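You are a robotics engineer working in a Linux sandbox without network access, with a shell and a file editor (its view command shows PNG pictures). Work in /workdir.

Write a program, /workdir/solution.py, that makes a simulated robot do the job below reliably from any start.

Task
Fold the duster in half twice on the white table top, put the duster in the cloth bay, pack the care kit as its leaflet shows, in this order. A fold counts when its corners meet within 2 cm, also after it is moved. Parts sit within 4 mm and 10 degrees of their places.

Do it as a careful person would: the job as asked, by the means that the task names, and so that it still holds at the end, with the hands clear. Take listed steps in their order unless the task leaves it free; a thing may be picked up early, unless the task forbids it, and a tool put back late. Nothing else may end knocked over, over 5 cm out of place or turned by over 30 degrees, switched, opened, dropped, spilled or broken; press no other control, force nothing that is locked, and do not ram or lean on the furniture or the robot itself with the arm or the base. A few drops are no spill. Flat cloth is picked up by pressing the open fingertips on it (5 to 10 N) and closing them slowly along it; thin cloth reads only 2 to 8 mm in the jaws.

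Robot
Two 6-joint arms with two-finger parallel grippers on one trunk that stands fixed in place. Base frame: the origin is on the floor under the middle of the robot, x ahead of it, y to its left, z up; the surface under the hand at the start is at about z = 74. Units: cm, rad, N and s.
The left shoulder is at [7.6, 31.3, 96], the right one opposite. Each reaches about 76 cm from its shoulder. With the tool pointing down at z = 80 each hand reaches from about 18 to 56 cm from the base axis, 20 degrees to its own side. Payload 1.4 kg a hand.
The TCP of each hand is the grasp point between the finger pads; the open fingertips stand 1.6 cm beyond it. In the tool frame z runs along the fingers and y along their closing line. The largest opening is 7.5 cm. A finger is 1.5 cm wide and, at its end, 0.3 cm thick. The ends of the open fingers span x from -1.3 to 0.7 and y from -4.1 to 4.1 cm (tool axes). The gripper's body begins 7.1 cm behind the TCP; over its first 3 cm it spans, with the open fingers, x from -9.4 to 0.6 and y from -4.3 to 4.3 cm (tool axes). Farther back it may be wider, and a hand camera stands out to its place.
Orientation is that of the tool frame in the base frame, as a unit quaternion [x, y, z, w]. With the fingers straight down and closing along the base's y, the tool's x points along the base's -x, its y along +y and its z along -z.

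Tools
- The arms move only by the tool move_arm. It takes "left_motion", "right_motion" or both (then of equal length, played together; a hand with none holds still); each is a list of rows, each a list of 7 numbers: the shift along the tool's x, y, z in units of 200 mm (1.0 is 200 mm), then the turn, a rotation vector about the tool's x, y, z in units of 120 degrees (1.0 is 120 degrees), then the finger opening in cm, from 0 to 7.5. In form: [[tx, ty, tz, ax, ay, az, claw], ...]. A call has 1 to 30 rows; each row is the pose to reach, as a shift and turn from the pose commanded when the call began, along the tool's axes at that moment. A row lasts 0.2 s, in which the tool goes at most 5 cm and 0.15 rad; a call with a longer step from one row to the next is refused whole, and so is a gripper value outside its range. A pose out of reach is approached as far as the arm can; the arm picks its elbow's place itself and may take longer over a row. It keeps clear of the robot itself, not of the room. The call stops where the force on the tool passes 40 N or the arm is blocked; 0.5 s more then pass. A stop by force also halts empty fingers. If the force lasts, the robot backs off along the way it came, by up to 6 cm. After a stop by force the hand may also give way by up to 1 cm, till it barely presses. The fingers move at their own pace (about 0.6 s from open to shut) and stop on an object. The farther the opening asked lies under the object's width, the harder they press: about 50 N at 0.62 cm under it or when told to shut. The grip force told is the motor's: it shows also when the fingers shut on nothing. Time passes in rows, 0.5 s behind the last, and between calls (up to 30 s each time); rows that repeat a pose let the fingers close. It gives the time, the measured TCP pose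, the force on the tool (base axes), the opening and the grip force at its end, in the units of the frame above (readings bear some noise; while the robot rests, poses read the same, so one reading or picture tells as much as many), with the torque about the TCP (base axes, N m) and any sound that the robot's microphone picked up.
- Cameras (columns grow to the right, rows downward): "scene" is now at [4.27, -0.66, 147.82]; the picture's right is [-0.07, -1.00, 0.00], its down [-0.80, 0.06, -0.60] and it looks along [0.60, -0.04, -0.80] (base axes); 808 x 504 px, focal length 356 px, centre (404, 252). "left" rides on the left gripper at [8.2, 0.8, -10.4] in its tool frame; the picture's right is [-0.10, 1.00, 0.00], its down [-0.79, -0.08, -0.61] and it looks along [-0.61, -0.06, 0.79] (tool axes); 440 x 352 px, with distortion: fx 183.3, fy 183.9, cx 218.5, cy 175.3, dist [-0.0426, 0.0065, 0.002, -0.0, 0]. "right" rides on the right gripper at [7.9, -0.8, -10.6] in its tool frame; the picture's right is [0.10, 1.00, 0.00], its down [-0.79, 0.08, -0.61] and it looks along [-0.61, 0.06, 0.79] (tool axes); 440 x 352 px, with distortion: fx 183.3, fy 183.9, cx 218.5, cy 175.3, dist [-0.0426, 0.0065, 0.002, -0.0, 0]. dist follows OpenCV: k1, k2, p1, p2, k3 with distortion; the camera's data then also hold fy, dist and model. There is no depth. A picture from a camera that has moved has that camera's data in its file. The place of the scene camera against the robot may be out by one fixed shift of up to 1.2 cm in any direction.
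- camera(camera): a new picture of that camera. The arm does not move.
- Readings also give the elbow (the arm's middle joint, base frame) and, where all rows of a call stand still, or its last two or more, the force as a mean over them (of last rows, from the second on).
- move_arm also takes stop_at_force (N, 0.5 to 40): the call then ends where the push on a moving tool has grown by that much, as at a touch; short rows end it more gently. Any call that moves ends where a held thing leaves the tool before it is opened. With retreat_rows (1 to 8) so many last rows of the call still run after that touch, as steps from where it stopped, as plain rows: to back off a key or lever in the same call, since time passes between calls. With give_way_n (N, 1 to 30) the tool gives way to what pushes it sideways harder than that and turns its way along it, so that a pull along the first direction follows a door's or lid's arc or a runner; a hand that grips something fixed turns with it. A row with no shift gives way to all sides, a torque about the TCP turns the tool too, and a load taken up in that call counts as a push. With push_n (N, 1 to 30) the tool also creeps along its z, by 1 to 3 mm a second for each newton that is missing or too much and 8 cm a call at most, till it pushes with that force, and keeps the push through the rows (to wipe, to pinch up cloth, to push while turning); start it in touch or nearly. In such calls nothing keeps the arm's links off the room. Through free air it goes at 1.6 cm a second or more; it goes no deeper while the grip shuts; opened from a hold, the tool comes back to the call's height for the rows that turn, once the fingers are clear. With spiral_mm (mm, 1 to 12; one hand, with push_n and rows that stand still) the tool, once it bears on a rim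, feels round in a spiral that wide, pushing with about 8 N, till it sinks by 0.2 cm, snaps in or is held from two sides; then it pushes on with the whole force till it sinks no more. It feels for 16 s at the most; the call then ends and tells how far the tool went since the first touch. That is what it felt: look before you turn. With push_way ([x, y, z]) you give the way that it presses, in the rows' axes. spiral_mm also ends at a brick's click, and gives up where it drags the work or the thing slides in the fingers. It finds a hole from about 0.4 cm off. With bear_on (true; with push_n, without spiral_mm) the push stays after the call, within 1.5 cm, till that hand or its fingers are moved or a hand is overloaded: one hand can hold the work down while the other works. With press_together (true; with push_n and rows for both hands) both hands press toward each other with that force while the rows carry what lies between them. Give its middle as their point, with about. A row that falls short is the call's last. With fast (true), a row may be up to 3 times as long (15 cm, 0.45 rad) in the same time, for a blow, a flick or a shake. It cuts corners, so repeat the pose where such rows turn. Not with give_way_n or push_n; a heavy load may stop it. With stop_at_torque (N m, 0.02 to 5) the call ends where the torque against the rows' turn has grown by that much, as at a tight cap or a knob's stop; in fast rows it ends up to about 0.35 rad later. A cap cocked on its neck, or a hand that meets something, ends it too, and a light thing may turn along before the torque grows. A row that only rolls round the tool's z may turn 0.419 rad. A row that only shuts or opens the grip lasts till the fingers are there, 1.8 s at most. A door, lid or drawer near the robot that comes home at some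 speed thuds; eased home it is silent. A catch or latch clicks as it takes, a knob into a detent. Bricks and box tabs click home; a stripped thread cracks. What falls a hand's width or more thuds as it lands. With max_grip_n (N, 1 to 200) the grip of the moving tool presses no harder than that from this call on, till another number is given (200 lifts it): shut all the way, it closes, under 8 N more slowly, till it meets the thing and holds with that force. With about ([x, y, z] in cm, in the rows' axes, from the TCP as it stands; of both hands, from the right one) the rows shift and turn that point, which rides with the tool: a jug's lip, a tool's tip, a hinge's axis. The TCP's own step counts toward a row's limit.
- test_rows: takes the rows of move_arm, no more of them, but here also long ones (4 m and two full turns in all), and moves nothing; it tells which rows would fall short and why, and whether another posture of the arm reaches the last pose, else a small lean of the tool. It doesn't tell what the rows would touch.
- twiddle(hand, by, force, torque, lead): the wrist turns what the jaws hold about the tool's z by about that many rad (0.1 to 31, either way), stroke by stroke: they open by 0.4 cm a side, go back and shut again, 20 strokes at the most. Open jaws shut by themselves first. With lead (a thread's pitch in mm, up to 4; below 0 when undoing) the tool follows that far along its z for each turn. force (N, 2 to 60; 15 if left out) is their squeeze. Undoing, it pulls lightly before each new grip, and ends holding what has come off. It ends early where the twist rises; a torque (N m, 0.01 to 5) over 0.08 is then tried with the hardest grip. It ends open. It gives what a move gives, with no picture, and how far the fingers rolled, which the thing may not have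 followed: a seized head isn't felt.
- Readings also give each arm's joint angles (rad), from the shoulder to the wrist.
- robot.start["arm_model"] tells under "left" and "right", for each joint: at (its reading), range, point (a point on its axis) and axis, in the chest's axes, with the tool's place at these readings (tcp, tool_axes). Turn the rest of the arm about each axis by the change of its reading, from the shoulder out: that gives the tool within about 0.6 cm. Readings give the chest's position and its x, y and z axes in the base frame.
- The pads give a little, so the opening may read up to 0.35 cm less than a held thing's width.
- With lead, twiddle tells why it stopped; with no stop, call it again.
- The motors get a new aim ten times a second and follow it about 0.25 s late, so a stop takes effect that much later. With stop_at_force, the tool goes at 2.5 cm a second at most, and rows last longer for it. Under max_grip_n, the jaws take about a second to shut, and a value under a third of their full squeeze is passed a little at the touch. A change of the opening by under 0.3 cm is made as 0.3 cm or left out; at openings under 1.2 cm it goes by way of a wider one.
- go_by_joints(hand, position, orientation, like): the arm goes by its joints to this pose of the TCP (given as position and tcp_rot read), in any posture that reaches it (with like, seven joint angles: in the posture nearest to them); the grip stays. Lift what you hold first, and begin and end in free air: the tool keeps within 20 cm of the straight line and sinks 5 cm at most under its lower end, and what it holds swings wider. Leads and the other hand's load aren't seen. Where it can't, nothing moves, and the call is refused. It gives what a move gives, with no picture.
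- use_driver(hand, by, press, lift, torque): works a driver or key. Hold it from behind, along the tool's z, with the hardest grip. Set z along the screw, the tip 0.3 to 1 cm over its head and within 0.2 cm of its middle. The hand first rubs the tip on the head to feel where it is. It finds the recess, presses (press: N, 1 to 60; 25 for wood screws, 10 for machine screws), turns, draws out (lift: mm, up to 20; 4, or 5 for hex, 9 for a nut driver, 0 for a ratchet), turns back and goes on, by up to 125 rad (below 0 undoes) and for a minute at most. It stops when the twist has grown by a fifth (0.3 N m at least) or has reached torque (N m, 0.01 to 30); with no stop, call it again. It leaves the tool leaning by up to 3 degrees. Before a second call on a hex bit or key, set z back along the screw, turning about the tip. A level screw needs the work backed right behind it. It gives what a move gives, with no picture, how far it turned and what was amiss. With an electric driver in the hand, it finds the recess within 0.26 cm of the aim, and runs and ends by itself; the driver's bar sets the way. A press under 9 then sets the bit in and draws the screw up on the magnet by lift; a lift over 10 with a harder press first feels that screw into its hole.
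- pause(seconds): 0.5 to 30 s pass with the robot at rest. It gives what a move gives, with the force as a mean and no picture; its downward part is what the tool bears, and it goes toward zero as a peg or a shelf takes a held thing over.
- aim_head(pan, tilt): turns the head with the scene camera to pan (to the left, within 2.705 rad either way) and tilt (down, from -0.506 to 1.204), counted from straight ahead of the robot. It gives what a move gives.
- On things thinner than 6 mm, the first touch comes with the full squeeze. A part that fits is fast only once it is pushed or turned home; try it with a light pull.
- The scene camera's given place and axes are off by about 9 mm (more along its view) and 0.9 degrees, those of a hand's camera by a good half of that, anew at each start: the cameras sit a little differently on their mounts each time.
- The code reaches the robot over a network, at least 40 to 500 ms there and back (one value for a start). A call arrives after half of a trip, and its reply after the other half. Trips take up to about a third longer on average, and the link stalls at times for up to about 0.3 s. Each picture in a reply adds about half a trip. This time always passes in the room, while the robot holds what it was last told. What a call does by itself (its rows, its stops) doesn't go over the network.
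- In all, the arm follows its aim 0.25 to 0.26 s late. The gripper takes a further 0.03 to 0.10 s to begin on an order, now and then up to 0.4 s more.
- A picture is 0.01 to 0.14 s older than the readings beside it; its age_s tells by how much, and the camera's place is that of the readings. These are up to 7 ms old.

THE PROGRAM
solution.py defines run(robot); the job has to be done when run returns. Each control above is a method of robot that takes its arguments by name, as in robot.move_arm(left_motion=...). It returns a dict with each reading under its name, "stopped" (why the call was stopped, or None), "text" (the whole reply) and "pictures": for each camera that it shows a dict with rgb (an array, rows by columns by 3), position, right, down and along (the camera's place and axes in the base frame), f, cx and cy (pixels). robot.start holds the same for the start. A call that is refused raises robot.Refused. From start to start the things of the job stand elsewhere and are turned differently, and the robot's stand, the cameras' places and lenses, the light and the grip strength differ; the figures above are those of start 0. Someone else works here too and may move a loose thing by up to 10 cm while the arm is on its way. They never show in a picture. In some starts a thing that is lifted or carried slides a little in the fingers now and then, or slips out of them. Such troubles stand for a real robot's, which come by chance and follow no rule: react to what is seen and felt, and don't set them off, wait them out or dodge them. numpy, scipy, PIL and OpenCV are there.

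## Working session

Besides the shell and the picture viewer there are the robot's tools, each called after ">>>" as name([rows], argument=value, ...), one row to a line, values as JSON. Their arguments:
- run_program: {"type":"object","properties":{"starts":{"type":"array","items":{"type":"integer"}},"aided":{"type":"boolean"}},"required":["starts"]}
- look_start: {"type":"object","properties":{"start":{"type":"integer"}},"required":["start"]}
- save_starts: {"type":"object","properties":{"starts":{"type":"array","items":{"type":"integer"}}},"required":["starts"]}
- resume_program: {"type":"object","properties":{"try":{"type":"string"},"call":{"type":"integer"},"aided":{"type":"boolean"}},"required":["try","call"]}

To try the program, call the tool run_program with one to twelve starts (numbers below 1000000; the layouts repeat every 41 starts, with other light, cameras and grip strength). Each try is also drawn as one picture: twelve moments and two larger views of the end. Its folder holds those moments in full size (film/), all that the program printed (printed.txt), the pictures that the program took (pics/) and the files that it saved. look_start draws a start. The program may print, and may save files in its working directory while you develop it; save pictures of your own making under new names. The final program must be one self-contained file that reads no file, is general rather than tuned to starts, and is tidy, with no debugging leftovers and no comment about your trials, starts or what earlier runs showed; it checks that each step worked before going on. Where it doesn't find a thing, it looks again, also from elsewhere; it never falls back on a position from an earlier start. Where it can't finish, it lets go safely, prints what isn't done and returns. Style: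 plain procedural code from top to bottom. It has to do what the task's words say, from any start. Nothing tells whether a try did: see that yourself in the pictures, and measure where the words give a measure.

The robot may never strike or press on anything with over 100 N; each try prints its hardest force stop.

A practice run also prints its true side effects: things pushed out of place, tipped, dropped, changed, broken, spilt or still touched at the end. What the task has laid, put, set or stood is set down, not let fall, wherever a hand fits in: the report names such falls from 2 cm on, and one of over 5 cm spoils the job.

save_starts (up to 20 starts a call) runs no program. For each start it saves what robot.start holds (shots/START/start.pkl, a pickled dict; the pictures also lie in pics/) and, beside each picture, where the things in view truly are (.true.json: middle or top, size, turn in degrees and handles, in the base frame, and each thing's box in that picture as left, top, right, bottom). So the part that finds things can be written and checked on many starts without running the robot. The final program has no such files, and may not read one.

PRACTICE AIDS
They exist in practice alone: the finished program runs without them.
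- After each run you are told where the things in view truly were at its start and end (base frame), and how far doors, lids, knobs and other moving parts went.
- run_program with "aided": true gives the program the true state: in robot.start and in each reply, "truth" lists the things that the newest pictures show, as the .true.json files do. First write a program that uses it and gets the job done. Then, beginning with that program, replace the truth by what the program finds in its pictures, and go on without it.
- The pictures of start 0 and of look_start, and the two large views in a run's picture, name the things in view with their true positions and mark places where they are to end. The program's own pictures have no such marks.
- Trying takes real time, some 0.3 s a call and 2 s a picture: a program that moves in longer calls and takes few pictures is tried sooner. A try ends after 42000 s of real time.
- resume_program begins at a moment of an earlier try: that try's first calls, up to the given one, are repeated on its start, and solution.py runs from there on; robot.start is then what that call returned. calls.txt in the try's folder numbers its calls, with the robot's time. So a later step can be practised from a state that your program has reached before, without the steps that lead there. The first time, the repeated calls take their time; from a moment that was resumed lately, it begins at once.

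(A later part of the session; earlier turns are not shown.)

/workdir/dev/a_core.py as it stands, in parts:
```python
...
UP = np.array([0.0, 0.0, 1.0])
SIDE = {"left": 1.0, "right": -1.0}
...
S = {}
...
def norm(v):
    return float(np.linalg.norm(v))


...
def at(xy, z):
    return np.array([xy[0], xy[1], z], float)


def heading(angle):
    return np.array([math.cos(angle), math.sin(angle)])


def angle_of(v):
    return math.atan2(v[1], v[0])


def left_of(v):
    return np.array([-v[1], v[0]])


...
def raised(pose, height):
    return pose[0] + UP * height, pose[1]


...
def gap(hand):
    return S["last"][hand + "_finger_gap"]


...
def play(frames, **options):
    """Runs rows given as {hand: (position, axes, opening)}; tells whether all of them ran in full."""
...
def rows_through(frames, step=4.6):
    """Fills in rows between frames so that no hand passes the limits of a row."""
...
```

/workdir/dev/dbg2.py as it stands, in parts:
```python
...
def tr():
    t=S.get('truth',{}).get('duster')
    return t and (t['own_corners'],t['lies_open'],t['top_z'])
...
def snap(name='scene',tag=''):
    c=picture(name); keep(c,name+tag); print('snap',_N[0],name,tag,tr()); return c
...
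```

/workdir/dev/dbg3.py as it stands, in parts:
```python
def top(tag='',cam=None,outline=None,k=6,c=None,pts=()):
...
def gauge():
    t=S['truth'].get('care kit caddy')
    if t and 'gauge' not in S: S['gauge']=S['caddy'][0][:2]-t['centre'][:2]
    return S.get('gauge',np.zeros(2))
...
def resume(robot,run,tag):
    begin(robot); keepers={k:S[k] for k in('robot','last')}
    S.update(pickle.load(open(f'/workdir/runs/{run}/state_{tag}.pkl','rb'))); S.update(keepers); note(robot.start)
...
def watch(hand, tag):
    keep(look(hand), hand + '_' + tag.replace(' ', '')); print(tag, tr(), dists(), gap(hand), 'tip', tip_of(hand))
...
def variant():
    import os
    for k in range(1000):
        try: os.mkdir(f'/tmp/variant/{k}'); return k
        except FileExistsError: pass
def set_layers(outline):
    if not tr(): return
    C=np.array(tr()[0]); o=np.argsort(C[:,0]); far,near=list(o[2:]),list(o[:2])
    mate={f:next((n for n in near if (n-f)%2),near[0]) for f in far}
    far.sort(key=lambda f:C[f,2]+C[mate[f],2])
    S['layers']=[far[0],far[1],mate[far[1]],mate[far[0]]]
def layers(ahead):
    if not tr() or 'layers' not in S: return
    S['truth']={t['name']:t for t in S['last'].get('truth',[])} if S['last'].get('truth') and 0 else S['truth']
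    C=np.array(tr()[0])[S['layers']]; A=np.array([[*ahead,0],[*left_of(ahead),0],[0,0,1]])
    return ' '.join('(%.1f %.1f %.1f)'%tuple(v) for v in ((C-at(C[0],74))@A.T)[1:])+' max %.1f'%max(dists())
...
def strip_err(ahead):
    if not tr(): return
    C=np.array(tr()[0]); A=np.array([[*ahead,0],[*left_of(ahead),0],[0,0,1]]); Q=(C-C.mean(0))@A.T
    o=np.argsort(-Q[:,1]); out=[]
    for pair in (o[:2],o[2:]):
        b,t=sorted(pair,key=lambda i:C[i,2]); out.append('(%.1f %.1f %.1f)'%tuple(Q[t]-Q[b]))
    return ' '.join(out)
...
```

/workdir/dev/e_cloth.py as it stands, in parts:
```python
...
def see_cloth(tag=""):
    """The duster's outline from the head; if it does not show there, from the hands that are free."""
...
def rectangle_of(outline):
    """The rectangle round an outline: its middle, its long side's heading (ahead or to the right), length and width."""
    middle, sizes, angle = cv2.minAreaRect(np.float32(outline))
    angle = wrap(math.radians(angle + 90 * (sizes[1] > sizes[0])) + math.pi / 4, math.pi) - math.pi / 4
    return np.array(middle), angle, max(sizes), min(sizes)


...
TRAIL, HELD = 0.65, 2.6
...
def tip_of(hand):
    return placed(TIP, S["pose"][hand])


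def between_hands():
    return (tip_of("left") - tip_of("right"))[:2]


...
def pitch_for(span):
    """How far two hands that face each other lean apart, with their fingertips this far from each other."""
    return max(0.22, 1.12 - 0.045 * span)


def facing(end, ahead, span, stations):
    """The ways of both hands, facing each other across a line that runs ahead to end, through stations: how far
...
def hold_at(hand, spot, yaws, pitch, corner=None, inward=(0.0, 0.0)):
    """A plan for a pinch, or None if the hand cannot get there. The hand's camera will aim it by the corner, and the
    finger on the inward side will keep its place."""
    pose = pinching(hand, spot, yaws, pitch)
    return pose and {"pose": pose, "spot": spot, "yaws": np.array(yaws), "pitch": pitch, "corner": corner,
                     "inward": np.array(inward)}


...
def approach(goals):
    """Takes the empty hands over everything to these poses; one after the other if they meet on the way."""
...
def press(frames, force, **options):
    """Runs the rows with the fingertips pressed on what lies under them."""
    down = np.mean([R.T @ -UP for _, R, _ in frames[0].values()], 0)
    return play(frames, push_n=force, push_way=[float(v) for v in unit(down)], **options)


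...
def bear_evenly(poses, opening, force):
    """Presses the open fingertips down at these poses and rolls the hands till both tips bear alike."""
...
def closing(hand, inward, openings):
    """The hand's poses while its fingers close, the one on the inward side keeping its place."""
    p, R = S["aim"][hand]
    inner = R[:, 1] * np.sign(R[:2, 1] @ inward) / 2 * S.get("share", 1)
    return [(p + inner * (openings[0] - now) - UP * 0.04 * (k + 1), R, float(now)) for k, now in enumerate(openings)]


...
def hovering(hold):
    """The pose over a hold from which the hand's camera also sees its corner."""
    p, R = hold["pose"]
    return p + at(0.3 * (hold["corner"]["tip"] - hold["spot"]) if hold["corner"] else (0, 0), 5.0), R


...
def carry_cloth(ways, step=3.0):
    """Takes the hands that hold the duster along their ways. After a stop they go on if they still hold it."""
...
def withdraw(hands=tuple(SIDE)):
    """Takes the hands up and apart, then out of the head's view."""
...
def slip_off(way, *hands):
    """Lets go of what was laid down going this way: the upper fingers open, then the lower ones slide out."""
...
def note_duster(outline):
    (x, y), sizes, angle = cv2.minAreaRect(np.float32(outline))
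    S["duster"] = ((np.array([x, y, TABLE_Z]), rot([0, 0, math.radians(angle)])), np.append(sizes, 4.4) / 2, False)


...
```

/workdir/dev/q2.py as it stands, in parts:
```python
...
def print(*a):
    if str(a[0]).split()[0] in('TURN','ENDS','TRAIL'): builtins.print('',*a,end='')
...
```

```bash
cd /workdir/dev; cat m0.py l0.py mk.sh dbg2.py dbg3.py
```

```text
def cycles(limit, most=9, upto=3):
    t0, chance, done = S['last']['time'], 0.0, 0
    S.setdefault('trailing', S['zone']); S.setdefault('last step', ''); S.setdefault('folds', 0); S.setdefault('felt table', {hand: TABLE_Z for hand in SIDE})
    S.setdefault('variant', int(abs(S['table'][0]) * 100)); S['sample'] = True
    losses = 0
    while S['last']['time'] < t0 + limit and done < most:
        try:
            withdraw()
            outline = see_cloth('loop')
            pickle.dump((outline, tr(), gauge()), open('o%03d.pkl' % _N[0], 'wb'))
            note_duster(outline)
            folds = S['folds'] if losses < 4 else 0
            middle, angle, length, width = rectangle_of(outline)
            if folds == 3:
                print('INBAY', is_in_bay(outline), is_square(outline))
                sample_view(corner_view('right', outline), 'bay', heading(S['open corner'] - math.pi / 4)); park('right')
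                S['folds'], done = 0, done + 1
                S['trailing'] = sum(diagonal_of(outline))
            elif folds == 2 and is_square(outline):
                mark('packet%d' % _N[0])
                sample_view(corner_view('left', outline), 'packet', heading(S['open corner'] - math.pi / 4)); park('left')
                stow(outline)
            elif folds == 1 and is_strip(outline) and abs(angle) > 0.45:
                print('HALF', strip_err(heading(angle + math.pi / 2))); mark('half%d' % _N[0])
                turn_strip(outline)
            elif folds == 1 and is_strip(outline):
                set_layers(outline); print('STRIP', angle, strip_err(heading(angle + math.pi / 2))); mark('strip%d' % _N[0])
                second_fold(outline)
            elif folds == 1 and abs(angle) > 1.1 and length > 27 and width < 18:
                print('REJECTED', 1, dists()); S['folds'] = 0
                unfold(outline)
            else:
                if S['folds']:
                    print('REJECTED', S['folds'], dists()); chance = 0.0
                    S['trailing'] = sum(diagonal_of(outline)) if S['folds'] == 2 else middle + left_of(heading(angle)) * width / 2 - heading(angle) * length / 2
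                S['folds'] = 0
                chance += 0.5
                spread_more(outline, chance + 4 * losses)
            losses = 0
        except LostHold:
            import traceback
            print('LOST', gap('left'), gap('right'), [f.name for f in traceback.extract_tb(__import__('sys').exc_info()[2])][1:]); lay_aside(); losses += 1

def run(robot):
    begin(robot)
    survey_things(calibrate())
    choose_zone(); park('left', 'right'); print('zone', S['zone'], S['table'])
    S['dice'] = np.random.default_rng(0)
    try:
        note_duster(see_cloth('start'))
        bring_pockets_in_reach(); park('left', 'right')
        clear_zone()
        cycles(700, 2)
    except Failed as e:
        print('FAILED', e)
#!/bin/bash
cd /workdir/dev; cat a_core.py b_cal.py c_see.py d_parts.py e_cloth.py dbg2.py dbg3.py "$@" > ../solution.py; python3 -m pyflakes ../solution.py 2>/dev/null | grep -v redefinition | head; python3 -c "import ast;ast.parse(open('../solution.py').read())"


import pickle, builtins
_LOGF=open('log.txt','w')
def print(*a):
    builtins.print('%6.1f'%S.get('last',{}).get('time',0),*a,file=_LOGF); _LOGF.flush()
np.set_printoptions(suppress=True,precision=2,linewidth=200)
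d=math.radians
_N=[0]
TN={'pot':'touch up pot','tin':'green beeswax tin','bottle':'worktop oil bottle','cork':'cork block',**{c:c+' filler stick' for c in ("black", "brown", "yellow", "white")}}
def tr():
    t=S.get('truth',{}).get('duster')
    return t and (t['own_corners'],t['lies_open'],t['top_z'])
def keep(cam,tag,pts=(),shapes=(),k=1):
    _N[0]+=1
    im=cv2.resize(cam['rgb'][:,:,::-1],None,fx=k,fy=k,interpolation=cv2.INTER_CUBIC).copy()
    for p in pts:
        u=(project(cam,p)+.5)*k-.5; cv2.drawMarker(im,(int(round(u[0])),int(round(u[1]))),(255,0,0),cv2.MARKER_CROSS,9,1)
    for sh,pose in shapes:
        _,px,_,ok=edges_seen(sh,cam,pose[0][None],pose[1])
        for u in (px[ok]+.5)*k-.5: cv2.circle(im,(int(round(u[0])),int(round(u[1]))),0,(255,255,0),-1)
    cv2.imwrite(f's{_N[0]:03d}_{tag}.png',im if cam['name']=='scene' else im[::-1,::-1])
def snap(name='scene',tag=''):
    c=picture(name); keep(c,name+tag); print('snap',_N[0],name,tag,tr()); return c
def st(h,tag=''):
    l=S['last']; print(tag,h,'p',S['pose'][h][0],'aim',S['aim'][h][0],'F',l[h+'_ft_force'],'T',l[h+'_wrist_torque'],'gap',l[h+'_finger_gap'],l[h+'_gripper_force'],l['stopped'])
def top(tag='',cam=None,pts=(),k=7,c=None):
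    cam=cam or picture('scene'); _N[0]+=1
    c=c if c is not None else S['zone']['middle']
    x1,y1=c[0]+25,c[1]+25
    X,Y=np.meshgrid(x1-np.arange(50*k)/k,y1-np.arange(50*k)/k,indexing='ij')
    im=sample(cam['rgb'],project(cam,np.stack([X,Y,0*X+74.2],-1)))[:,:,::-1].copy()
    t=S['truth'].get('duster')
    if t:
        for i,q in enumerate(t['own_corners']): cv2.putText(im,str(i),(int((y1-q[1])*k)-4,int((x1-q[0])*k)+4),0,0.5,(255,0,0),1)
    for q in pts: cv2.drawMarker(im,(int((y1-q[1])*k),int((x1-q[0])*k)),(0,160,0),cv2.MARKER_CROSS,9,1)
    cv2.imwrite(f's{_N[0]:03d}_{tag}.png',im)
    print('top',_N[0],tag,tr())
    return cam
def dist():
    if not tr(): return
    C=np.array(tr()[0]); print('   dist',[round(norm(C[i]-C[j]),1) for i,j in((0,1),(1,2),(2,3),(3,0),(0,2),(1,3))])
def dump(tag):
    pickle.dump({k:v for k,v in S.items() if k not in('robot','last')},open(f'state_{tag}.pkl','wb'))

def top(tag='',cam=None,outline=None,k=6,c=None,pts=()):
    cam=cam or picture('scene'); _N[0]+=1
    c=c if c is not None else S['zone']+[14,0]
    x1,y1=c[0]+24,c[1]+25
    X,Y=np.meshgrid(x1-np.arange(48*k)/k,y1-np.arange(50*k)/k,indexing='ij')
    im=sample(cam['rgb'],project(cam,np.stack([X,Y,0*X+74.2],-1)))[:,:,::-1].copy()
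    px=lambda q:(int((y1-q[1])*k),int((x1-q[0])*k))
    t=S['truth'].get('duster'); off=gauge()
    if t:
        for i,q in enumerate(t['own_corners']):
            u=px(np.array(q[:2])+off); cv2.putText(im,str(i),(u[0]-4,u[1]+4),0,0.45,(255,0,0),1)
    if outline is not None:
        for q in corners_of(outline):
            if q['flaw']<1.5: cv2.line(im,px(q['tip']-q['inward']*2.5),px(q['tip']-q['inward']*1),(0,160,0) if q['flaw']<1 else (0,0,255),2)
    for q in pts: cv2.drawMarker(im,px(q),(0,160,0),cv2.MARKER_CROSS,9,1)
    cv2.imwrite(f's{_N[0]:03d}_T{tag}.png',im)
    print('top',_N[0],tag,tr(),'area',outline is not None and round(area_of(outline)), dists())
    return cam
def gauge():
    t=S['truth'].get('care kit caddy')
    if t and 'gauge' not in S: S['gauge']=S['caddy'][0][:2]-t['centre'][:2]
    return S.get('gauge',np.zeros(2))
def dists():
    if not tr(): return
    C=np.array(tr()[0]); return [round(norm(C[i]-C[j]),1) for i,j in((0,1),(1,2),(2,3),(3,0),(0,2),(1,3))]
def near_corner(p):
    if not tr(): return
    E=np.array(tr()[0])[:,:2]+gauge()-p; i=int(np.linalg.norm(E,axis=1).argmin()); return i,E[i].round(1)
def resume(robot,run,tag):
    begin(robot); keepers={k:S[k] for k in('robot','last')}
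    S.update(pickle.load(open(f'/workdir/runs/{run}/state_{tag}.pkl','rb'))); S.update(keepers); note(robot.start)
def mark(tag):
    note(S['robot'].pause(seconds=0.5)); dump(tag); print('MARK',tag)
def watch(hand, tag):
    keep(look(hand), hand + '_' + tag.replace(' ', '')); print(tag, tr(), dists(), gap(hand), 'tip', tip_of(hand))
def pairs(ahead):
    if not tr(): return
    C=np.array(tr()[0]); A=np.array([[*ahead,0],[*left_of(ahead),0],[0,0,1]]); m=C.mean(0); m[2]=74
    return 'in frame', ((C-m)@A.T).round(1).tolist()
def variant():
    import os
    for k in range(1000):
        try: os.mkdir(f'/tmp/variant/{k}'); return k
        except FileExistsError: pass
def set_layers(outline):
    if not tr(): return
    C=np.array(tr()[0]); o=np.argsort(C[:,0]); far,near=list(o[2:]),list(o[:2])
    mate={f:next((n for n in near if (n-f)%2),near[0]) for f in far}
    far.sort(key=lambda f:C[f,2]+C[mate[f],2])
    S['layers']=[far[0],far[1],mate[far[1]],mate[far[0]]]
def layers(ahead):
    if not tr() or 'layers' not in S: return
    S['truth']={t['name']:t for t in S['last'].get('truth',[])} if S['last'].get('truth') and 0 else S['truth']
    C=np.array(tr()[0])[S['layers']]; A=np.array([[*ahead,0],[*left_of(ahead),0],[0,0,1]])
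    return ' '.join('(%.1f %.1f %.1f)'%tuple(v) for v in ((C-at(C[0],74))@A.T)[1:])+' max %.1f'%max(dists())
def sample_view(view,tag,ahead):
    _N[0]+=1
    pickle.dump(dict(view={k:view[k] for k in('pose','f','c','dist','rgb','name','gap','tool')},truth=tr(),gauge=gauge(),
        S={k:v for k,v in S.items() if k in('fix','own gripper','caddy','table','parts','layers','open corner','zone','far')}),open(f'v{_N[0]:03d}_{tag}.pkl','wb'))
    keep(view,tag); print(tag.upper(),layers(ahead))
def strip_err(ahead):
    if not tr(): return
    C=np.array(tr()[0]); A=np.array([[*ahead,0],[*left_of(ahead),0],[0,0,1]]); Q=(C-C.mean(0))@A.T
    o=np.argsort(-Q[:,1]); out=[]
    for pair in (o[:2],o[2:]):
        b,t=sorted(pair,key=lambda i:C[i,2]); out.append('(%.1f %.1f %.1f)'%tuple(Q[t]-Q[b]))
    return ' '.join(out)
def side_view(hand,corner,ahead,yaw,pitch,tag):
    S['grip'][hand]=OPEN
    R=tool(yaw,pitch); cam=R@np.array([8.0,0,-12.1])
    ok=travel({hand:[holding(hand,corner+heading(yaw)*(1.5),2.6,R)]})
    view=look(hand); S['far']=(corner,ahead); sample_view(view,tag,ahead)
def samples1(end,ahead):
    S.pop('layers',None); S['ahead']=ahead
    watch('left','released'); watch('right','released'); print('FOLDED',strip_err(ahead))
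def samples2(end,ahead,width):
    S['ahead']=ahead
    watch('left','released'); print('RELEASED',layers(ahead))
def ironed(hand,tip,outward):
    play([{hand:(S['aim'][hand][0]-at(outward*3.0,0),S['aim'][hand][1],OPEN)}]*4)
    view=look(hand); S['far']=(tip,outward); sample_view(view,('one' if S['folds']==1 else 'two')+hand,S['ahead'])
    print('IRONED',hand,strip_err(S['ahead']) if S['folds']==1 else layers(S['ahead']), 'moved', near_corner(tip))
```

```bash
cd /workdir/dev; cat a_core.py
```

```text
"""Folds the duster twice, puts it in the cloth bay and packs the care kit."""
import math
import re

import cv2
import numpy as np
from scipy.optimize import linear_sum_assignment
from scipy.spatial import cKDTree
from scipy.spatial.transform import Rotation

# Lengths are in cm and angles in rad. Poses are (position, axes) in the base frame, corrected by the calibration.
TABLE_Z = 74.0
OPEN = 7.5
UP = np.array([0.0, 0.0, 1.0])
SIDE = {"left": 1.0, "right": -1.0}
TIP = np.array([0.0, 0.0, 1.6])
FINGERS_DOWN = np.diag([-1.0, 1.0, -1.0])

# The arms' build: a yaw joint on a column, three pitch joints, a side joint and a roll joint.
# The columns stand on a plate, given by its front left top corner.
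BASE = {"left": np.array([6.0, 30.0, 96.0]), "right": np.array([6.0, -30.0, 96.0])}
PLATE = np.array([16.3, 46.0, 86.0])
WRIST_IN_TOOL = np.array([-4.4, 0.0, -16.64])
UPPER, FORE, WRIST_LINK, SHOULDER_OUT, FORE_BEND = 26.4, 25.22, 7.39, 2.0, 0.2404
LOW = np.array([-2.58, -1.53, 0.55, -1.535, -1.535, -2.059])
HIGH = np.array([2.58, 2.05, 3.054, 1.535, 1.535, 2.059])

S = {}


class Failed(Exception):
    """A step could not be done."""


# ---------------------------------------------------------------- geometry

def rot(v):
    return cv2.Rodrigues(np.array(v, float))[0]


def rotvec(m):
    return Rotation.from_matrix(m).as_rotvec()


def norm(v):
    return float(np.linalg.norm(v))


def unit(v):
    v = np.asarray(v, float)
    return v / (np.linalg.norm(v, axis=-1, keepdims=True) + 1e-12)


def wrap(angle, period=2 * math.pi):
    return (angle + period / 2) % period - period / 2


def at(xy, z):
    return np.array([xy[0], xy[1], z], float)


def heading(angle):
    return np.array([math.cos(angle), math.sin(angle)])


def angle_of(v):
    return math.atan2(v[1], v[0])


def left_of(v):
    return np.array([-v[1], v[0]])


def chain(a, b):
    return a[0] + a[1] @ b[0], a[1] @ b[1]


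def inverse(a):
    return -a[1].T @ a[0], a[1].T


def raised(pose, height):
    return pose[0] + UP * height, pose[1]


def turned(pose, angle):
    return pose[0], pose[1] @ rot([0, 0, angle])


def nudged(pose, change):
    return pose[0] + change[:3], rot(change[3:6]) @ pose[1]


def robust_fit(errors, x, spread, scales):
    """Finds the x near zero (within about spread) that makes most of the errors small; scales narrow down."""
    x, spread = np.array(x, float), np.asarray(spread, float)
    for scale in scales:
        error = errors(x)
        slope = np.stack([(errors(x + 1e-5 * step) - error) / 1e-5 for step in np.eye(len(x))], 1)
        change = np.zeros(len(x))
        for _ in range(6):
            weighted = slope.T / (scale ** 2 + (error + slope @ change) ** 2)
            change = -np.linalg.solve(weighted @ slope + np.diag(spread ** -2), weighted @ error + x / spread ** 2)
        x += change
    return x


# ---------------------------------------------------------------- the arms' kinematics

def tool(yaw=0.0, pitch=0.0, roll=0.0):
    """Fingers down, then leaning towards the heading yaw by pitch; they close across that heading."""
    return rot([0, 0, yaw]) @ rot([0, -pitch, 0]) @ rot([roll, 0, 0]) @ FINGERS_DOWN


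def bearing(hand, p):
    return angle_of(np.asarray(p, float)[:2] - BASE[hand][:2])


def wrist_axes(angles):
    return rot([0, angles[0] - math.pi, 0]) @ rot([angles[1], 0, 0]) @ FINGERS_DOWN @ rot([0, 0, angles[2]])


def wrist_angles(hand, p, R):
    local = rot([0, 0, -bearing(hand, p + R @ WRIST_IN_TOOL)]) @ R
    z = local[:, 2]
    link = unit([z[0], 0, z[2]])
    x = np.array([link[2], 0, -link[0]])
    return np.array([math.atan2(link[0], link[2]) % (2 * math.pi), math.asin(np.clip(z[1], -1, 1)),
                     math.atan2(np.cross(x, local[:, 0]) @ z, x @ local[:, 0])])


def wrist_pose(hand, p, angles):
    local = wrist_axes(angles)
    across = -(local @ WRIST_IN_TOOL)[1] / max(norm((p - BASE[hand])[:2]), 1e-6)
    return rot([0, 0, bearing(hand, p) - math.asin(np.clip(across, -1, 1))]) @ local


def joints_for(hand, p, R):
    w = p + R @ WRIST_IN_TOOL - BASE[hand]
    aim, side, roll = wrist_angles(hand, p, R)
    out = norm(w[:2]) - WRIST_LINK * math.sin(aim) - SHOULDER_OUT
    high = w[2] - WRIST_LINK * math.cos(aim)
    bend = math.acos(np.clip((out ** 2 + high ** 2 - UPPER ** 2 - FORE ** 2) / (2 * UPPER * FORE), -1, 1))
    shoulder = math.atan2(out, high) - math.atan2(FORE * math.sin(bend), UPPER + FORE * math.cos(bend))
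    elbow = bend + FORE_BEND
    return np.array([angle_of(w), shoulder, elbow, wrap(aim - shoulder - elbow), side, roll])


def pose_for(hand, q):
    links = ((UPPER, q[1]), (FORE, q[1] + q[2] - FORE_BEND), (WRIST_LINK, q[1] + q[2] + q[3]))
    wrist = [SHOULDER_OUT + sum(size * math.sin(a) for size, a in links), 0,
             sum(size * math.cos(a) for size, a in links)]
    turn = rot([0, 0, q[0]])
    R = turn @ wrist_axes([q[1] + q[2] + q[3], q[4], q[5]])
    return BASE[hand] + turn @ wrist - R @ WRIST_IN_TOOL, R


def true_pose(hand, read):
    """Where the tool really is when the motors read this pose."""
    fix = S["fix"][hand]
    return chain(chain(fix["base"], pose_for(hand, joints_for(hand, *read) + fix["joints"])), fix["tool"])


def motor_joints(hand, p, R):
    fix = S["fix"][hand]
    return joints_for(hand, *chain(chain(inverse(fix["base"]), (p, R)), inverse(fix["tool"]))) - fix["joints"]


def margin(hand, p, R, joints=slice(6)):
    """How far the nearest joint is from its limit at this pose; below zero it is out of reach."""
    q = motor_joints(hand, p, R)
    return float(np.minimum(q - LOW, HIGH - q)[joints].min())


# ---------------------------------------------------------------- moving

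def note(reply):
    S["last"] = reply
    for hand in SIDE:
        S["read"][hand] = (np.array(reply[hand + "_position"], float),
                           Rotation.from_quat(reply[hand + "_tcp_rot"]).as_matrix())
        S["pose"][hand] = true_pose(hand, S["read"][hand])
    return reply


def resync(*hands):
    """Takes the pose that a hand has reached as the one commanded."""
    for hand in hands:
        S["sent"][hand], S["aim"][hand] = S["read"][hand], S["pose"][hand]


def other_hand(hand):
    return "left" if hand == "right" else "right"


def gap(hand):
    return S["last"][hand + "_finger_gap"]


def row_of(step, opening):
    return [float(v) for v in (*step[0] / 20, *rotvec(step[1]) / math.radians(120), opening)]


def play(frames, **options):
    """Runs rows given as {hand: (position, axes, opening)}; tells whether all of them ran in full."""
    frames = rows_through(frames)
    for first in range(0, len(frames), 30):
        chunk = frames[first:first + 30]
        motions, sent = {}, {}
        for hand in chunk[0]:
            motions[hand + "_motion"] = []
            for p, R, opening in (frame[hand] for frame in chunk):
                sent[hand] = pose_for(hand, motor_joints(hand, p, R))
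                motions[hand + "_motion"].append(row_of(chain(inverse(S["sent"][hand]), sent[hand]), opening))
        reply = note(S["robot"].move_arm(**motions, **options))
        whole = not reply["stopped"] and "hand out of reach" not in reply["text"]
        for hand, (p, R, opening) in chunk[-1].items():
            S["grip"][hand], S["sent"][hand], S["aim"][hand] = opening, sent[hand], (p, R)
            if not whole or "push_n" in options or norm(p - S["pose"][hand][0]) > 6:
                resync(hand)
        if not whole:
            print("   PLAY", reply["stopped"], [l for l in reply["text"].split("\n") if "out of reach" in l])  # DEV
            return False
    return True


def rows_through(frames, step=4.6):
    """Fills in rows between frames so that no hand passes the limits of a row."""
    last = {hand: S["aim"][hand] for hand in frames[0]}
    rows = []
    for frame in frames:
        turns = {hand: rotvec(last[hand][1].T @ frame[hand][1]) for hand in frame}
        count = max(1, *(math.ceil(max(norm(frame[hand][0] - last[hand][0]) / step, norm(turns[hand]) / 0.135))
                         for hand in frame))
        for share in np.arange(1, count + 1) / count:
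            rows.append({hand: (last[hand][0] + (p - last[hand][0]) * share,
                                last[hand][1] @ rot(turns[hand] * share), opening)
                         for hand, (p, _, opening) in frame.items()})
        last = {hand: frame[hand][:2] for hand in frame}
    return rows


def reachable_pose(hand, p, angles):
    """The pose with these wrist angles, the fingers leaning outwards as much as the reach needs."""
    for lean in np.arange(0, 1.5, 0.015):
        R = wrist_pose(hand, p, angles - [lean, 0, 0])
        if margin(hand, p, R, slice(1, 4)) > 0.04:
            return R
    return wrist_pose(hand, p, angles)


def frames_along(ways, step=4.0):
    """Frames that take each hand through its list of (position, axes); the hands pass their way points together."""
    last = {hand: (S["aim"][hand][0], wrist_angles(hand, *S["aim"][hand])) for hand in ways}
    frames = []
    for goals in zip(*ways.values()):
        goals = {hand: (p, wrist_angles(hand, p, R)) for hand, (p, R) in zip(ways, goals)}
        count = max(1, *(math.ceil(max(norm(p - last[hand][0]) / step, np.abs(a - last[hand][1]).max() / 0.115))
                         for hand, (p, a) in goals.items()))
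        for share in np.arange(1, count + 1) / count:
            frame = {}
            for hand, (p, angles) in goals.items():
                p0, angles0 = last[hand]
                between = p0 + (p - p0) * share
                frame[hand] = (between, reachable_pose(hand, between, angles0 + (angles - angles0) * share),
                               S["grip"][hand])
            frames.append(frame)
        last = goals
    return frames


def travel(ways, step=4.0, **options):
    return play(frames_along(ways, step), **options)


def accepted(ways):
    """Asks the robot whether the hands could take their ways, from the second pose on, without meeting the robot itself."""
    motions = {hand + "_motion": [row_of(chain(inverse(S["sent"][hand]), pose_for(hand, motor_joints(hand, *pose))),
                                         S["grip"][hand]) for pose in way] for hand, way in ways.items()}
    short = " ".join(re.findall(r"fall short: row ([\d, ]+)", S["robot"].test_rows(**motions)["text"]))
    return all(row == "1" for row in re.findall(r"\d+", short))


def has_room(hand, pose, spare=0.7):
    """Whether the hand keeps clear of the robot's own body at this pose, with some room to spare."""
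    p, R = pose
    return p[0] > 30 or p[2] > 98 and abs(p[1]) > 50 or accepted({hand: [(p + [10, 0, 8], R), (p + [0, 0, 3], R), (p - [spare, 0, 0], R)]})


def with_room(hand, pose):
    """The same pose, moved as far ahead as it takes to clear the robot's own body."""
    return next(moved for moved in ((pose[0] + [ahead, 0, 0], pose[1]) for ahead in range(0, 32, 2))
                if has_room(hand, moved))


def straight(hand, p, R=None, step=3.0, rest=0, **options):
    """Moves in a straight line without changing the lean for the sake of reach."""
    frame = {hand: (np.asarray(p, float), S["aim"][hand][1] if R is None else R, S["grip"][hand])}
    return play(rows_through([frame], step) + [frame] * rest, **options)


def set_grip(hands, openings, **options):
    return play([{hand: (*S["aim"][hand], opening) for hand in hands} for opening in openings], **options)


def park(*hands):
    """Lifts the hands and takes them to the sides, out of the scene camera's way."""
    ways = {}
    for hand in hands:
        p, R = S["aim"][hand]
        rest = (np.array([22.0, 52.0 * SIDE[hand], 100.0]), tool(0.9 * SIDE[hand], 0.1))
        if norm(p - rest[0]) > 3:
            up = with_room(hand, (at(p, max(p[2], 94.0)), R))
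            ways[hand] = [up, (np.array([max(up[0][0], 30.0), up[0][1], up[0][2]]), R) if abs(p[1]) < 44 else up, rest]
    if ways and not travel(ways):
        for hand, way in ways.items():
            if not travel({hand: [(S["aim"][hand][0] + [6, 0, 3], S["aim"][hand][1]), way[-1]]}):
                regain_posture(hand, way[-1])


def regain_posture(hand, pose):
    """Takes an arm that is stuck, as with its elbow bent the wrong way, to this pose by its joints."""
    q = motor_joints(hand, *pose)
    p, R = pose_for(hand, q)
    try:
        note(S["robot"].go_by_joints(hand=hand, position=p.tolist(), like=np.insert(q, 2, 0.0).tolist(),
                                     orientation=Rotation.from_matrix(R).as_quat().tolist()))
    except S["robot"].Refused as refusal:
        print("The arm cannot be moved by its joints:", refusal)
    resync(hand)


# ---------------------------------------------------------------- cameras

def camera_of(shot):
    axes = np.array([shot["right"], shot["down"], shot["along"]], float).T
    return {"pose": (np.array(shot["position"], float), Rotation.from_matrix(axes).as_matrix()),
            "f": np.array([shot["f"], shot.get("fy", shot["f"])], float),
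            "c": np.array([shot["cx"], shot["cy"]], float),
            "dist": np.array(shot.get("dist", np.zeros(5)), float), "rgb": np.asarray(shot["rgb"], np.uint8)}


def raw_picture(name):
    reply = S["robot"].camera(camera=name)
    S["truth"] = {t["name"]: t for t in reply.get("truth", [])}  # DEV
    return dict(camera_of(reply["pictures"][name]), name=name, gap=gap(name) if name in SIDE else None)


def calibrated(cam):
    """The same picture with the camera's true pose; of a hand's camera also with the tool's pose at that moment."""
    fix = S["fix"][cam["name"]]
    if cam["name"] == "scene":
        return dict(cam, pose=nudged(cam["pose"], fix))
    held_at = true_pose(cam["name"], chain(cam["pose"], inverse(fix["told mount"])))
    return dict(cam, pose=chain(held_at, fix["mount"]), tool=held_at)


def picture(name):
    return calibrated(raw_picture(name))


def distort(xy, k):
    x, y = xy[..., 0], xy[..., 1]
    r2 = np.minimum(x * x + y * y, 3.5)
    radial = 1 + r2 * (k[0] + r2 * (k[1] + r2 * k[4]))
    return np.stack([x * radial + 2 * k[2] * x * y + k[3] * (r2 + 2 * x * x),
                     y * radial + k[2] * (r2 + 2 * y * y) + 2 * k[3] * x * y], -1)


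def project(cam, points):
    q = (np.asarray(points, float) - cam["pose"][0]) @ cam["pose"][1]
    return distort(q[..., :2] / np.maximum(q[..., 2:], 0.01), cam["dist"]) * cam["f"] + cam["c"]


def sights(cam, pixels):
    """The unit rays through these pixels in the camera's own axes."""
    seen = (np.asarray(pixels, float) - cam["c"]) / cam["f"]
    xy = seen.copy()
    for _ in range(8):
        xy += seen - distort(xy, cam["dist"])
    return unit(np.concatenate([xy, np.ones_like(xy[..., :1])], -1))


def on_plane(cam, pixels, z):
    p, R = cam["pose"]
    rays = sights(cam, pixels) @ R.T
    return p + rays * ((z - p[2]) / np.minimum(rays[..., 2], -1e-3))[..., None]


def sample(image, pixels, outside=None):
    """The image's values at these pixels; beyond its border outside, or else the border's."""
    pixels = np.clip(pixels, -1e4, 1e4).astype(np.float32)
    flat = pixels.reshape(-1, 2)
    padded = np.zeros((-(-len(flat) // 256) * 256, 2), np.float32)
    padded[:len(flat)] = flat
    border = cv2.BORDER_REPLICATE if outside is None else cv2.BORDER_CONSTANT
    values = cv2.remap(image, padded.reshape(-1, 256, 2), None, cv2.INTER_LINEAR, borderMode=border,
                       borderValue=[outside or 0] * 4)
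    return values.reshape(-1, *image.shape[2:])[:len(flat)].reshape(pixels.shape[:-1] + image.shape[2:])
```

```bash
cd /workdir/dev; cat > n7.py <<'EOF'

def corner_state(ahead):
    C = np.array(tr()[0])[S['layers']]; A = np.array([[*ahead, 0], [*left_of(ahead), 0], [0, 0, 1]])
    return ((C + at(gauge(), 0) - at(tip_of('left'), 74)) @ A.T).round(1).tolist()

def run(robot):
    v = variant(); print('variant', v)
    resume(robot, *[('082_start7', 'strip35'), ('082_start1', 'strip36'), ('082_start4', 'strip52')][v % 3])
    OPN, FORCE, INS = 7.2, 7, 2.0
    outline = see_cloth('loop'); note_duster(outline); set_layers(outline)
    middle, angle, length, width = rectangle_of(outline)
    ahead = heading(angle); L = left_of(ahead)
    C = np.array(tr()[0]); N = C[:, :2].mean(0) + gauge()
    print('middle', middle, 'N', N, (N - middle) @ ahead, (N - middle) @ L, strip_err(L))
    span = width - 2 * INS
    holds = {hand: hold_at(hand, middle + side * span / 2 * L, [angle_of(-side * L)], pitch_for(span)) for hand, side in SIDE.items()}
    print({h: (holds[h]['pose'][1][:, 2]) for h in holds})
    S['grip'].update({hand: OPN for hand in SIDE})
    approach({hand: hovering(hold) for hand, hold in holds.items()})
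    watch('left', 'hover'); watch('right', 'hover')
    poses = {hand: hold['pose'] for hand, hold in holds.items()}
    play(rows_through([{hand: (*raised(pose, up), OPN) for hand, pose in poses.items()} for up in (3.0, 1.2, 0.8)], 3.0))
    behind = {hand: np.clip(S["aim"][hand][0] - S["pose"][hand][0], -0.8, 0.8) for hand in poses}
    play([{hand: (p + behind[hand] * [1, 1, 0.5] + UP * 0.5, R, OPN) for hand, (p, R) in poses.items()}] * 2)
    bear_evenly(poses, OPN, FORCE)
    watch('left', 'pressed'); watch('right', 'pressed'); print('PRESSED', corner_state(ahead), between_hands() @ ahead)
    rows = [closing(hand, np.zeros(2), list(np.arange(OPN, 0.5, -0.4)) + [0, 0]) for hand in poses]
    press([dict(zip(poses, frame)) for frame in zip(*rows)], FORCE)
    watch('left', 'closing'); print('CLOSING', corner_state(ahead), gap('left'), gap('right'))
    S['grip'].update(left=0, right=0)
    here = (tip_of('left') + tip_of('right'))[:2] / 2; span = norm(between_hands()) + 0.3
    carry_cloth(facing(here, ahead, span, [(0, 5), (0, 19)]), 1.5)
    end = np.array([42.0, S['zone'][1]]); ahead = heading(0)
    carry_cloth(facing(end, ahead, span, [(19, 19)] * 2), 2.0)
    watch('left', 'hang'); watch('right', 'hang'); print('HANG', corner_state(ahead), tip_of('left')); snap('scene', 'hang')
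    hang = 14.0
    carry_cloth(facing(end, ahead, span, [(19, hang + 1.2)] * 3 + [(13.5, hang - 0.8)]), 1.0)
    watch('left', 'graze'); print('GRAZE', corner_state(ahead), tip_of('left'))
    carry_cloth(facing(end, ahead, span, [(10, hang - 2.8, 0.2)]), 1.0)
    watch('left', 'graze'); print('GRAZE', corner_state(ahead), tip_of('left'))
    carry_cloth(facing(end, ahead, span, [(3.5, 4.5, 0.5), (0, 1.2, TRAIL), (0, 1.2, TRAIL)]), 1.2)
    watch('left', 'down'); print('DOWN', corner_state(ahead), layers(ahead))
    slip_off(ahead, *SIDE)
    watch('left', 'released'); print('RELEASED', layers(ahead))
    withdraw(); top('end'); print('END', layers(ahead))
EOF
./mk.sh n7.py; rm -rf /tmp/variant; mkdir -p /tmp/variant; grep -n "pause" /workdir/runs/082_start7/calls.txt | head -20; ls /workdir/runs | tail -3
```

```text
5:5 8.6 s pause
9:9 12.6 s pause
13:13 17.0 s pause
17:17 20.3 s pause
21:21 23.9 s pause
25:25 27.1 s pause
29:29 31.6 s pause
33:33 35.5 s pause
382:382 407.7 s pause
421:421 484.8 s pause
430:430 509.3 s pause
472:472 581.2 s pause
096_start7
097_start7
098_start7
```

>>> resume_program(try="082_start7", call=430, aided=true)

```text
start 7: the program ran to its end; ended at 555 s after 29 calls; force stops 0; side effects: none; picture: runs/099_start7/film.png
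truly, at the start (base frame, cm): duster middle [38.2, -7.2, 76.0], its own corners [[35.4, -12.6, 74.1], [43.7, -16.1, 74.1], [33.9, -11.5, 77.5], [33.6, 4.1, 74.1]], 21% lying open; white table top top [46.0, -7.0, 74.0], turned -90.0 degrees; cloth bay top [39.5, -39.5, 74.4], turned -90.0 degrees; worktop oil bottle middle [22.2, 23.3, 79.6], turned 63.0 degrees; green beeswax tin middle [23.9, 35.4, 76.3], turned 66.0 degrees; touch up pot middle [40.4, 30.3, 76.9], turned -177.0 degrees; cork block middle [49.1, 24.3, 77.7], turned 154.0 degrees; brown filler stick middle [41.5, 24.4, 77.0], turned 149.0 degrees; white filler stick middle [53.2, 8.3, 77.0], turned -5.0 degrees; black filler stick middle [36.1, 15.5, 77.0], turned 90.0 degrees; yellow filler stick middle [22.9, 12.4, 77.0], turned -117.0 degrees; care kit caddy middle [33.1, -39.5, 75.7], turned -90.0 degrees; care kit leaflet middle [66.0, -35.8, 87.3], turned -98.0 degrees
truly, at the end (base frame, cm): duster middle [34.7, -2.9, 74.9], its own corners [[28.3, 5.0, 74.3], [27.6, 1.9, 74.1], [32.3, 3.1, 74.1], [28.7, 4.9, 74.4]], 25% lying open; white table top top [46.0, -7.0, 74.0], turned -90.0 degrees; cloth bay top [42.8, -47.4, 74.4], turned -93.0 degrees; worktop oil bottle middle [35.8, 39.2, 79.6], turned 126.0 degrees; green beeswax tin middle [23.9, 35.4, 76.3], turned 66.0 degrees; touch up pot middle [40.4, 30.3, 76.9], turned -177.0 degrees; cork block middle [51.1, 28.6, 75.3], turned 156.0 degrees; brown filler stick middle [41.5, 24.4, 77.0], turned 149.0 degrees; white filler stick middle [45.7, 37.2, 77.0], turned -79.0 degrees; black filler stick middle [27.8, 45.4, 77.0], turned 126.0 degrees; yellow filler stick middle [31.9, 27.1, 77.0], turned -95.0 degrees; care kit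 caddy middle [36.4, -47.1, 75.7], turned -93.0 degrees; folded shorts middle [31.0, 73.8, 76.4], turned -89.0 degrees; folded shorts middle [30.4, 72.9, 74.8], turned -91.0 degrees
```

>>> resume_program(try="082_start1", call=260, aided=true)

```text
start 1: the program ran to its end; ended at 566 s after 29 calls; force stops 0; side effects: none; picture: runs/100_start1/film.png
truly, at the start (base frame, cm): duster middle [46.8, -9.9, 76.3], its own corners [[42.0, -10.0, 74.1], [47.0, -18.9, 74.1], [41.4, -12.8, 78.1], [45.3, 1.7, 74.1]], 20% lying open; white table top top [56.0, -7.0, 74.0], turned -90.0 degrees; cloth bay top [49.5, -39.5, 74.4], turned -90.0 degrees; worktop oil bottle middle [41.2, 33.7, 79.6], turned 100.0 degrees; green beeswax tin middle [39.8, 13.2, 76.3], turned 169.0 degrees; touch up pot middle [34.1, 33.1, 76.9], turned 22.0 degrees; cork block middle [67.2, 37.2, 77.7], turned -61.0 degrees; brown filler stick middle [35.2, 22.5, 77.0], turned 163.0 degrees; white filler stick middle [25.9, 11.2, 77.0], turned 16.0 degrees; black filler stick middle [52.5, 30.4, 77.0], turned 38.0 degrees; yellow filler stick middle [59.9, 8.6, 77.0], turned -160.0 degrees; care kit caddy middle [43.1, -39.5, 75.7], turned -90.0 degrees
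truly, at the end (base frame, cm): duster middle [36.4, -3.0, 74.4], its own corners [[30.3, 3.8, 74.5], [26.6, 2.1, 74.1], [29.0, 4.3, 74.1], [31.7, 3.4, 75.7]], 29% lying open; white table top top [56.0, -7.0, 74.0], turned -90.0 degrees; cloth bay top [49.5, -39.5, 74.4], turned -90.0 degrees; worktop oil bottle middle [41.2, 33.7, 79.6], turned 100.0 degrees; green beeswax tin middle [43.4, 44.1, 76.3], turned -144.0 degrees; touch up pot middle [34.1, 33.1, 76.9], turned 22.0 degrees; cork block middle [67.2, 37.2, 77.7], turned -61.0 degrees; brown filler stick middle [35.2, 22.5, 77.0], turned 163.0 degrees; white filler stick middle [33.8, 42.0, 77.0], turned 113.0 degrees; black filler stick middle [52.5, 30.4, 77.0], turned 38.0 degrees; yellow filler stick middle [27.4, 37.5, 77.0], turned -117.0 degrees; care kit caddy middle [43.1, -39.5, 75.7], turned -90.0 degrees; folded shorts middle [41.0, 73.8, 76.4], turned -89.0 degrees; folded shorts middle [40.4, 72.9, 74.8], turned -91.0 degrees
```

>>> resume_program(try="082_start4", call=427, aided=true)

```text
start 4: the program ran to its end; ended at 802 s after 30 calls; force stops 0; side effects: none; picture: runs/101_start4/film.png
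truly, at the start (base frame, cm): duster middle [40.5, -19.1, 76.1], its own corners [[37.0, -22.6, 74.1], [45.7, -28.6, 74.9], [37.5, -24.2, 78.6], [35.1, -7.2, 74.1]], 21% lying open; white table top top [51.0, -17.0, 74.0], turned -90.0 degrees; cloth bay top [44.5, -49.5, 74.4], turned -90.0 degrees; worktop oil bottle middle [32.6, -2.7, 79.6], turned 57.0 degrees; green beeswax tin middle [22.9, -3.2, 76.3], turned 127.0 degrees; touch up pot middle [28.3, 30.3, 76.9], turned 30.0 degrees; cork block middle [47.9, 3.0, 77.7], turned -7.0 degrees; brown filler stick middle [61.2, 21.8, 77.0], turned 145.0 degrees; white filler stick middle [22.6, 9.9, 77.0], turned 152.0 degrees; black filler stick middle [50.2, 10.1, 77.0], turned 86.0 degrees; yellow filler stick middle [38.6, 20.3, 77.0], turned -48.0 degrees; folded shorts middle [36.0, 63.8, 76.4], turned -89.0 degrees; folded shorts middle [35.4, 62.9, 74.8], turned -91.0 degrees; care kit caddy middle [38.1, -49.5, 75.7], turned -90.0 degrees; level middle [56.5, 70.0, 75.8], turned -84.0 degrees
truly, at the end (base frame, cm): duster middle [37.0, -2.3, 74.4], its own corners [[36.9, 5.6, 74.1], [29.4, 3.7, 74.1], [29.6, 4.7, 74.2], [30.3, 4.4, 74.9]], 27% lying open; white table top top [51.0, -17.0, 74.0], turned -90.0 degrees; cloth bay top [44.5, -49.5, 74.4], turned -90.0 degrees; worktop oil bottle middle [36.8, 35.3, 79.6], turned 119.0 degrees; green beeswax tin middle [48.7, 35.4, 76.3], turned 164.0 degrees; touch up pot middle [28.3, 30.3, 76.9], turned 30.0 degrees; cork block middle [54.1, 29.6, 75.3], turned -16.0 degrees; brown filler stick middle [57.9, 35.0, 77.0], turned -176.0 degrees; white filler stick middle [43.1, 27.2, 77.0], turned 175.0 degrees; black filler stick middle [28.7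, 35.3, 77.0], turned 103.0 degrees; yellow filler stick middle [35.0, 25.3, 77.0], turned -10.0 degrees; care kit caddy middle [38.1, -49.5, 75.7], turned -90.0 degrees; folded shorts middle [36.0, 63.8, 76.4], turned -89.0 degrees; folded shorts middle [35.4, 62.9, 74.8], turned -91.0 degrees
```

```bash
cd /workdir/runs; for r in 099* 100* 101*; do [ -d $r ] && { echo == $r; grep -E "middle|PRESSED|CLOSING|HANG|GRAZE|DOWN|RELEASED|END|PLAY" $r/log.txt; }; done
```

```text
== 099_start7
 509.3 middle [42.25 -4.66] N [44.18  2.44] -0.36089585935407853 7.339086724444417 (0.3 -0.1 0.0) (-0.1 -0.4 0.0)
 523.1 PRESSED [[13.5, 1.5, 0.7], [14.0, 1.5, 0.8], [-14.0, 1.8, 0.2], [-14.1, 1.5, 0.2]] -0.2504118080418266
 528.1 CLOSING [[9.9, 2.6, 0.5], [11.0, 2.6, 0.9], [-10.7, 2.9, 0.3], [-10.6, 2.8, 0.3]] 0.3 0.26
 534.7 HANG [[2.7, 0.7, 6.1], [0.8, 0.0, 5.2], [-1.6, 2.3, 5.3], [-1.4, 2.4, 5.8]] [22.52  2.01 90.72]
 538.2 GRAZE [[3.1, 0.9, 0.7], [1.1, -0.6, 0.1], [-1.5, 2.7, 0.2], [-1.7, 2.3, 0.2]] [27.64  2.14 85.04]
 540.0 GRAZE [[1.0, 0.5, 0.1], [-4.2, -1.2, 0.1], [-5.4, 2.9, 0.1], [-5.7, 2.6, 0.1]] [31.34  2.23 82.93]
 543.8 DOWN [[-7.1, 0.9, 0.1], [-11.5, -0.7, 0.1], [-10.8, 2.5, 0.4], [-10.4, 2.5, 0.4]] (-4.4 -1.6 0.1) (-3.7 1.6 0.4) (-3.3 1.6 0.4) max 4.7
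 547.2 RELEASED (-4.7 -1.2 0.1) (-4.0 1.9 0.3) (-3.6 1.8 0.4) max 4.9
 555.1 END (-4.7 -1.2 0.1) (-4.0 1.9 0.3) (-3.6 1.8 0.4) max 4.9
== 100_start1
 510.5 middle [41.92 -4.42] N [44.58  2.2 ] 0.3280459083559225 7.130184300766944 (-0.2 -0.4 1.3) (0.4 0.0 0.1)
 526.6 PRESSED [[14.9, 1.6, 0.1], [14.9, 1.9, 0.2], [-13.9, 1.6, 1.6], [-14.4, 1.8, 0.2]] 0.05055594066830659
 534.7    PLAY stopped in row 17 (left hand): the held thing left the tool; the commanded pose is now the measured one []
 534.7 CLOSING [[13.6, 2.6, 0.1], [12.9, 3.0, 0.2], [-10.6, 1.4, 1.5], [-10.9, 1.8, 0.2]] 0.75 0.72
 541.8 HANG [[0.7, 1.1, 3.4], [1.2, 2.8, 5.1], [-3.1, 0.8, 8.0], [-0.9, 2.3, 7.0]] [22.68  1.45 92.5 ]
 546.5 GRAZE [[-3.6, 1.0, 0.1], [0.7, 2.5, 0.1], [-2.8, 0.7, 2.3], [-2.0, 2.0, 1.5]] [28.14  1.81 86.93]
 548.8 GRAZE [[-7.1, 1.0, 0.1], [-4.2, 3.0, 0.1], [-4.5, 1.1, 1.3], [-4.7, 2.4, 1.1]] [31.98  1.6  85.16]
 553.1 DOWN [[-14.8, 0.4, 0.1], [-12.3, 2.5, 0.1], [-10.8, 0.6, 1.7], [-11.1, 2.2, 0.5]] (2.5 2.1 0.1) (4.0 0.2 1.7) (3.7 1.8 0.5) max 4.3
 557.0 RELEASED (2.4 2.2 0.1) (5.1 1.3 1.7) (3.7 1.7 0.5) max 5.5
 565.6 END (2.4 2.2 0.1) (5.1 1.3 1.7) (3.7 1.7 0.5) max 5.5
== 101_start4
 750.0 middle [42.01 -4.71] N [44.73  1.72] 0.34443483959801197 6.979388511222647 (-0.4 -0.5 0.7) (1.1 0.8 0.5)
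 766.8 PRESSED [[14.8, 0.9, 0.1], [14.0, 1.9, 0.6], [-13.5, 1.5, 0.8], [-13.9, 1.9, 0.1]] -0.19886184747854088
 772.2    PLAY stopped in row 17 (right hand): the held thing left the tool; the commanded pose is now the measured one []
 772.2 CLOSING [[12.7, 1.7, 0.1], [10.1, 3.7, 0.8], [-12.2, 1.3, 0.8], [-12.6, 1.8, 0.1]] 1.0 0.76
 779.1 HANG [[1.4, 1.0, 5.6], [1.8, 3.9, 9.4], [-1.2, 1.1, 6.2], [-0.6, 1.2, 5.2]] [23.09  1.75 93.15]
 783.3 GRAZE [[-1.2, 0.7, 0.3], [2.3, 3.5, 3.5], [-2.2, 1.0, 0.7], [-1.7, 1.3, 0.1]] [28.25  2.   87.07]
 785.4 GRAZE [[-4.5, 0.3, 0.2], [1.5, 3.5, 1.3], [-5.5, 0.6, 0.7], [-5.3, 1.0, 0.3]] [31.88  1.96 85.12]
 789.5 DOWN [[-12.6, 1.7, 0.1], [-5.2, 3.7, 0.1], [-11.7, 2.5, 0.9], [-12.4, 2.8, 0.2]] (7.4 2.0 0.1) (0.9 0.8 0.9) (0.2 1.1 0.2) max 7.7
 793.2 RELEASED (7.5 1.9 0.1) (0.9 0.7 0.9) (0.2 1.0 0.2) max 7.7
 801.6 END (7.5 1.9 0.1) (0.9 0.7 0.9) (0.2 1.0 0.2) max 7.7
```

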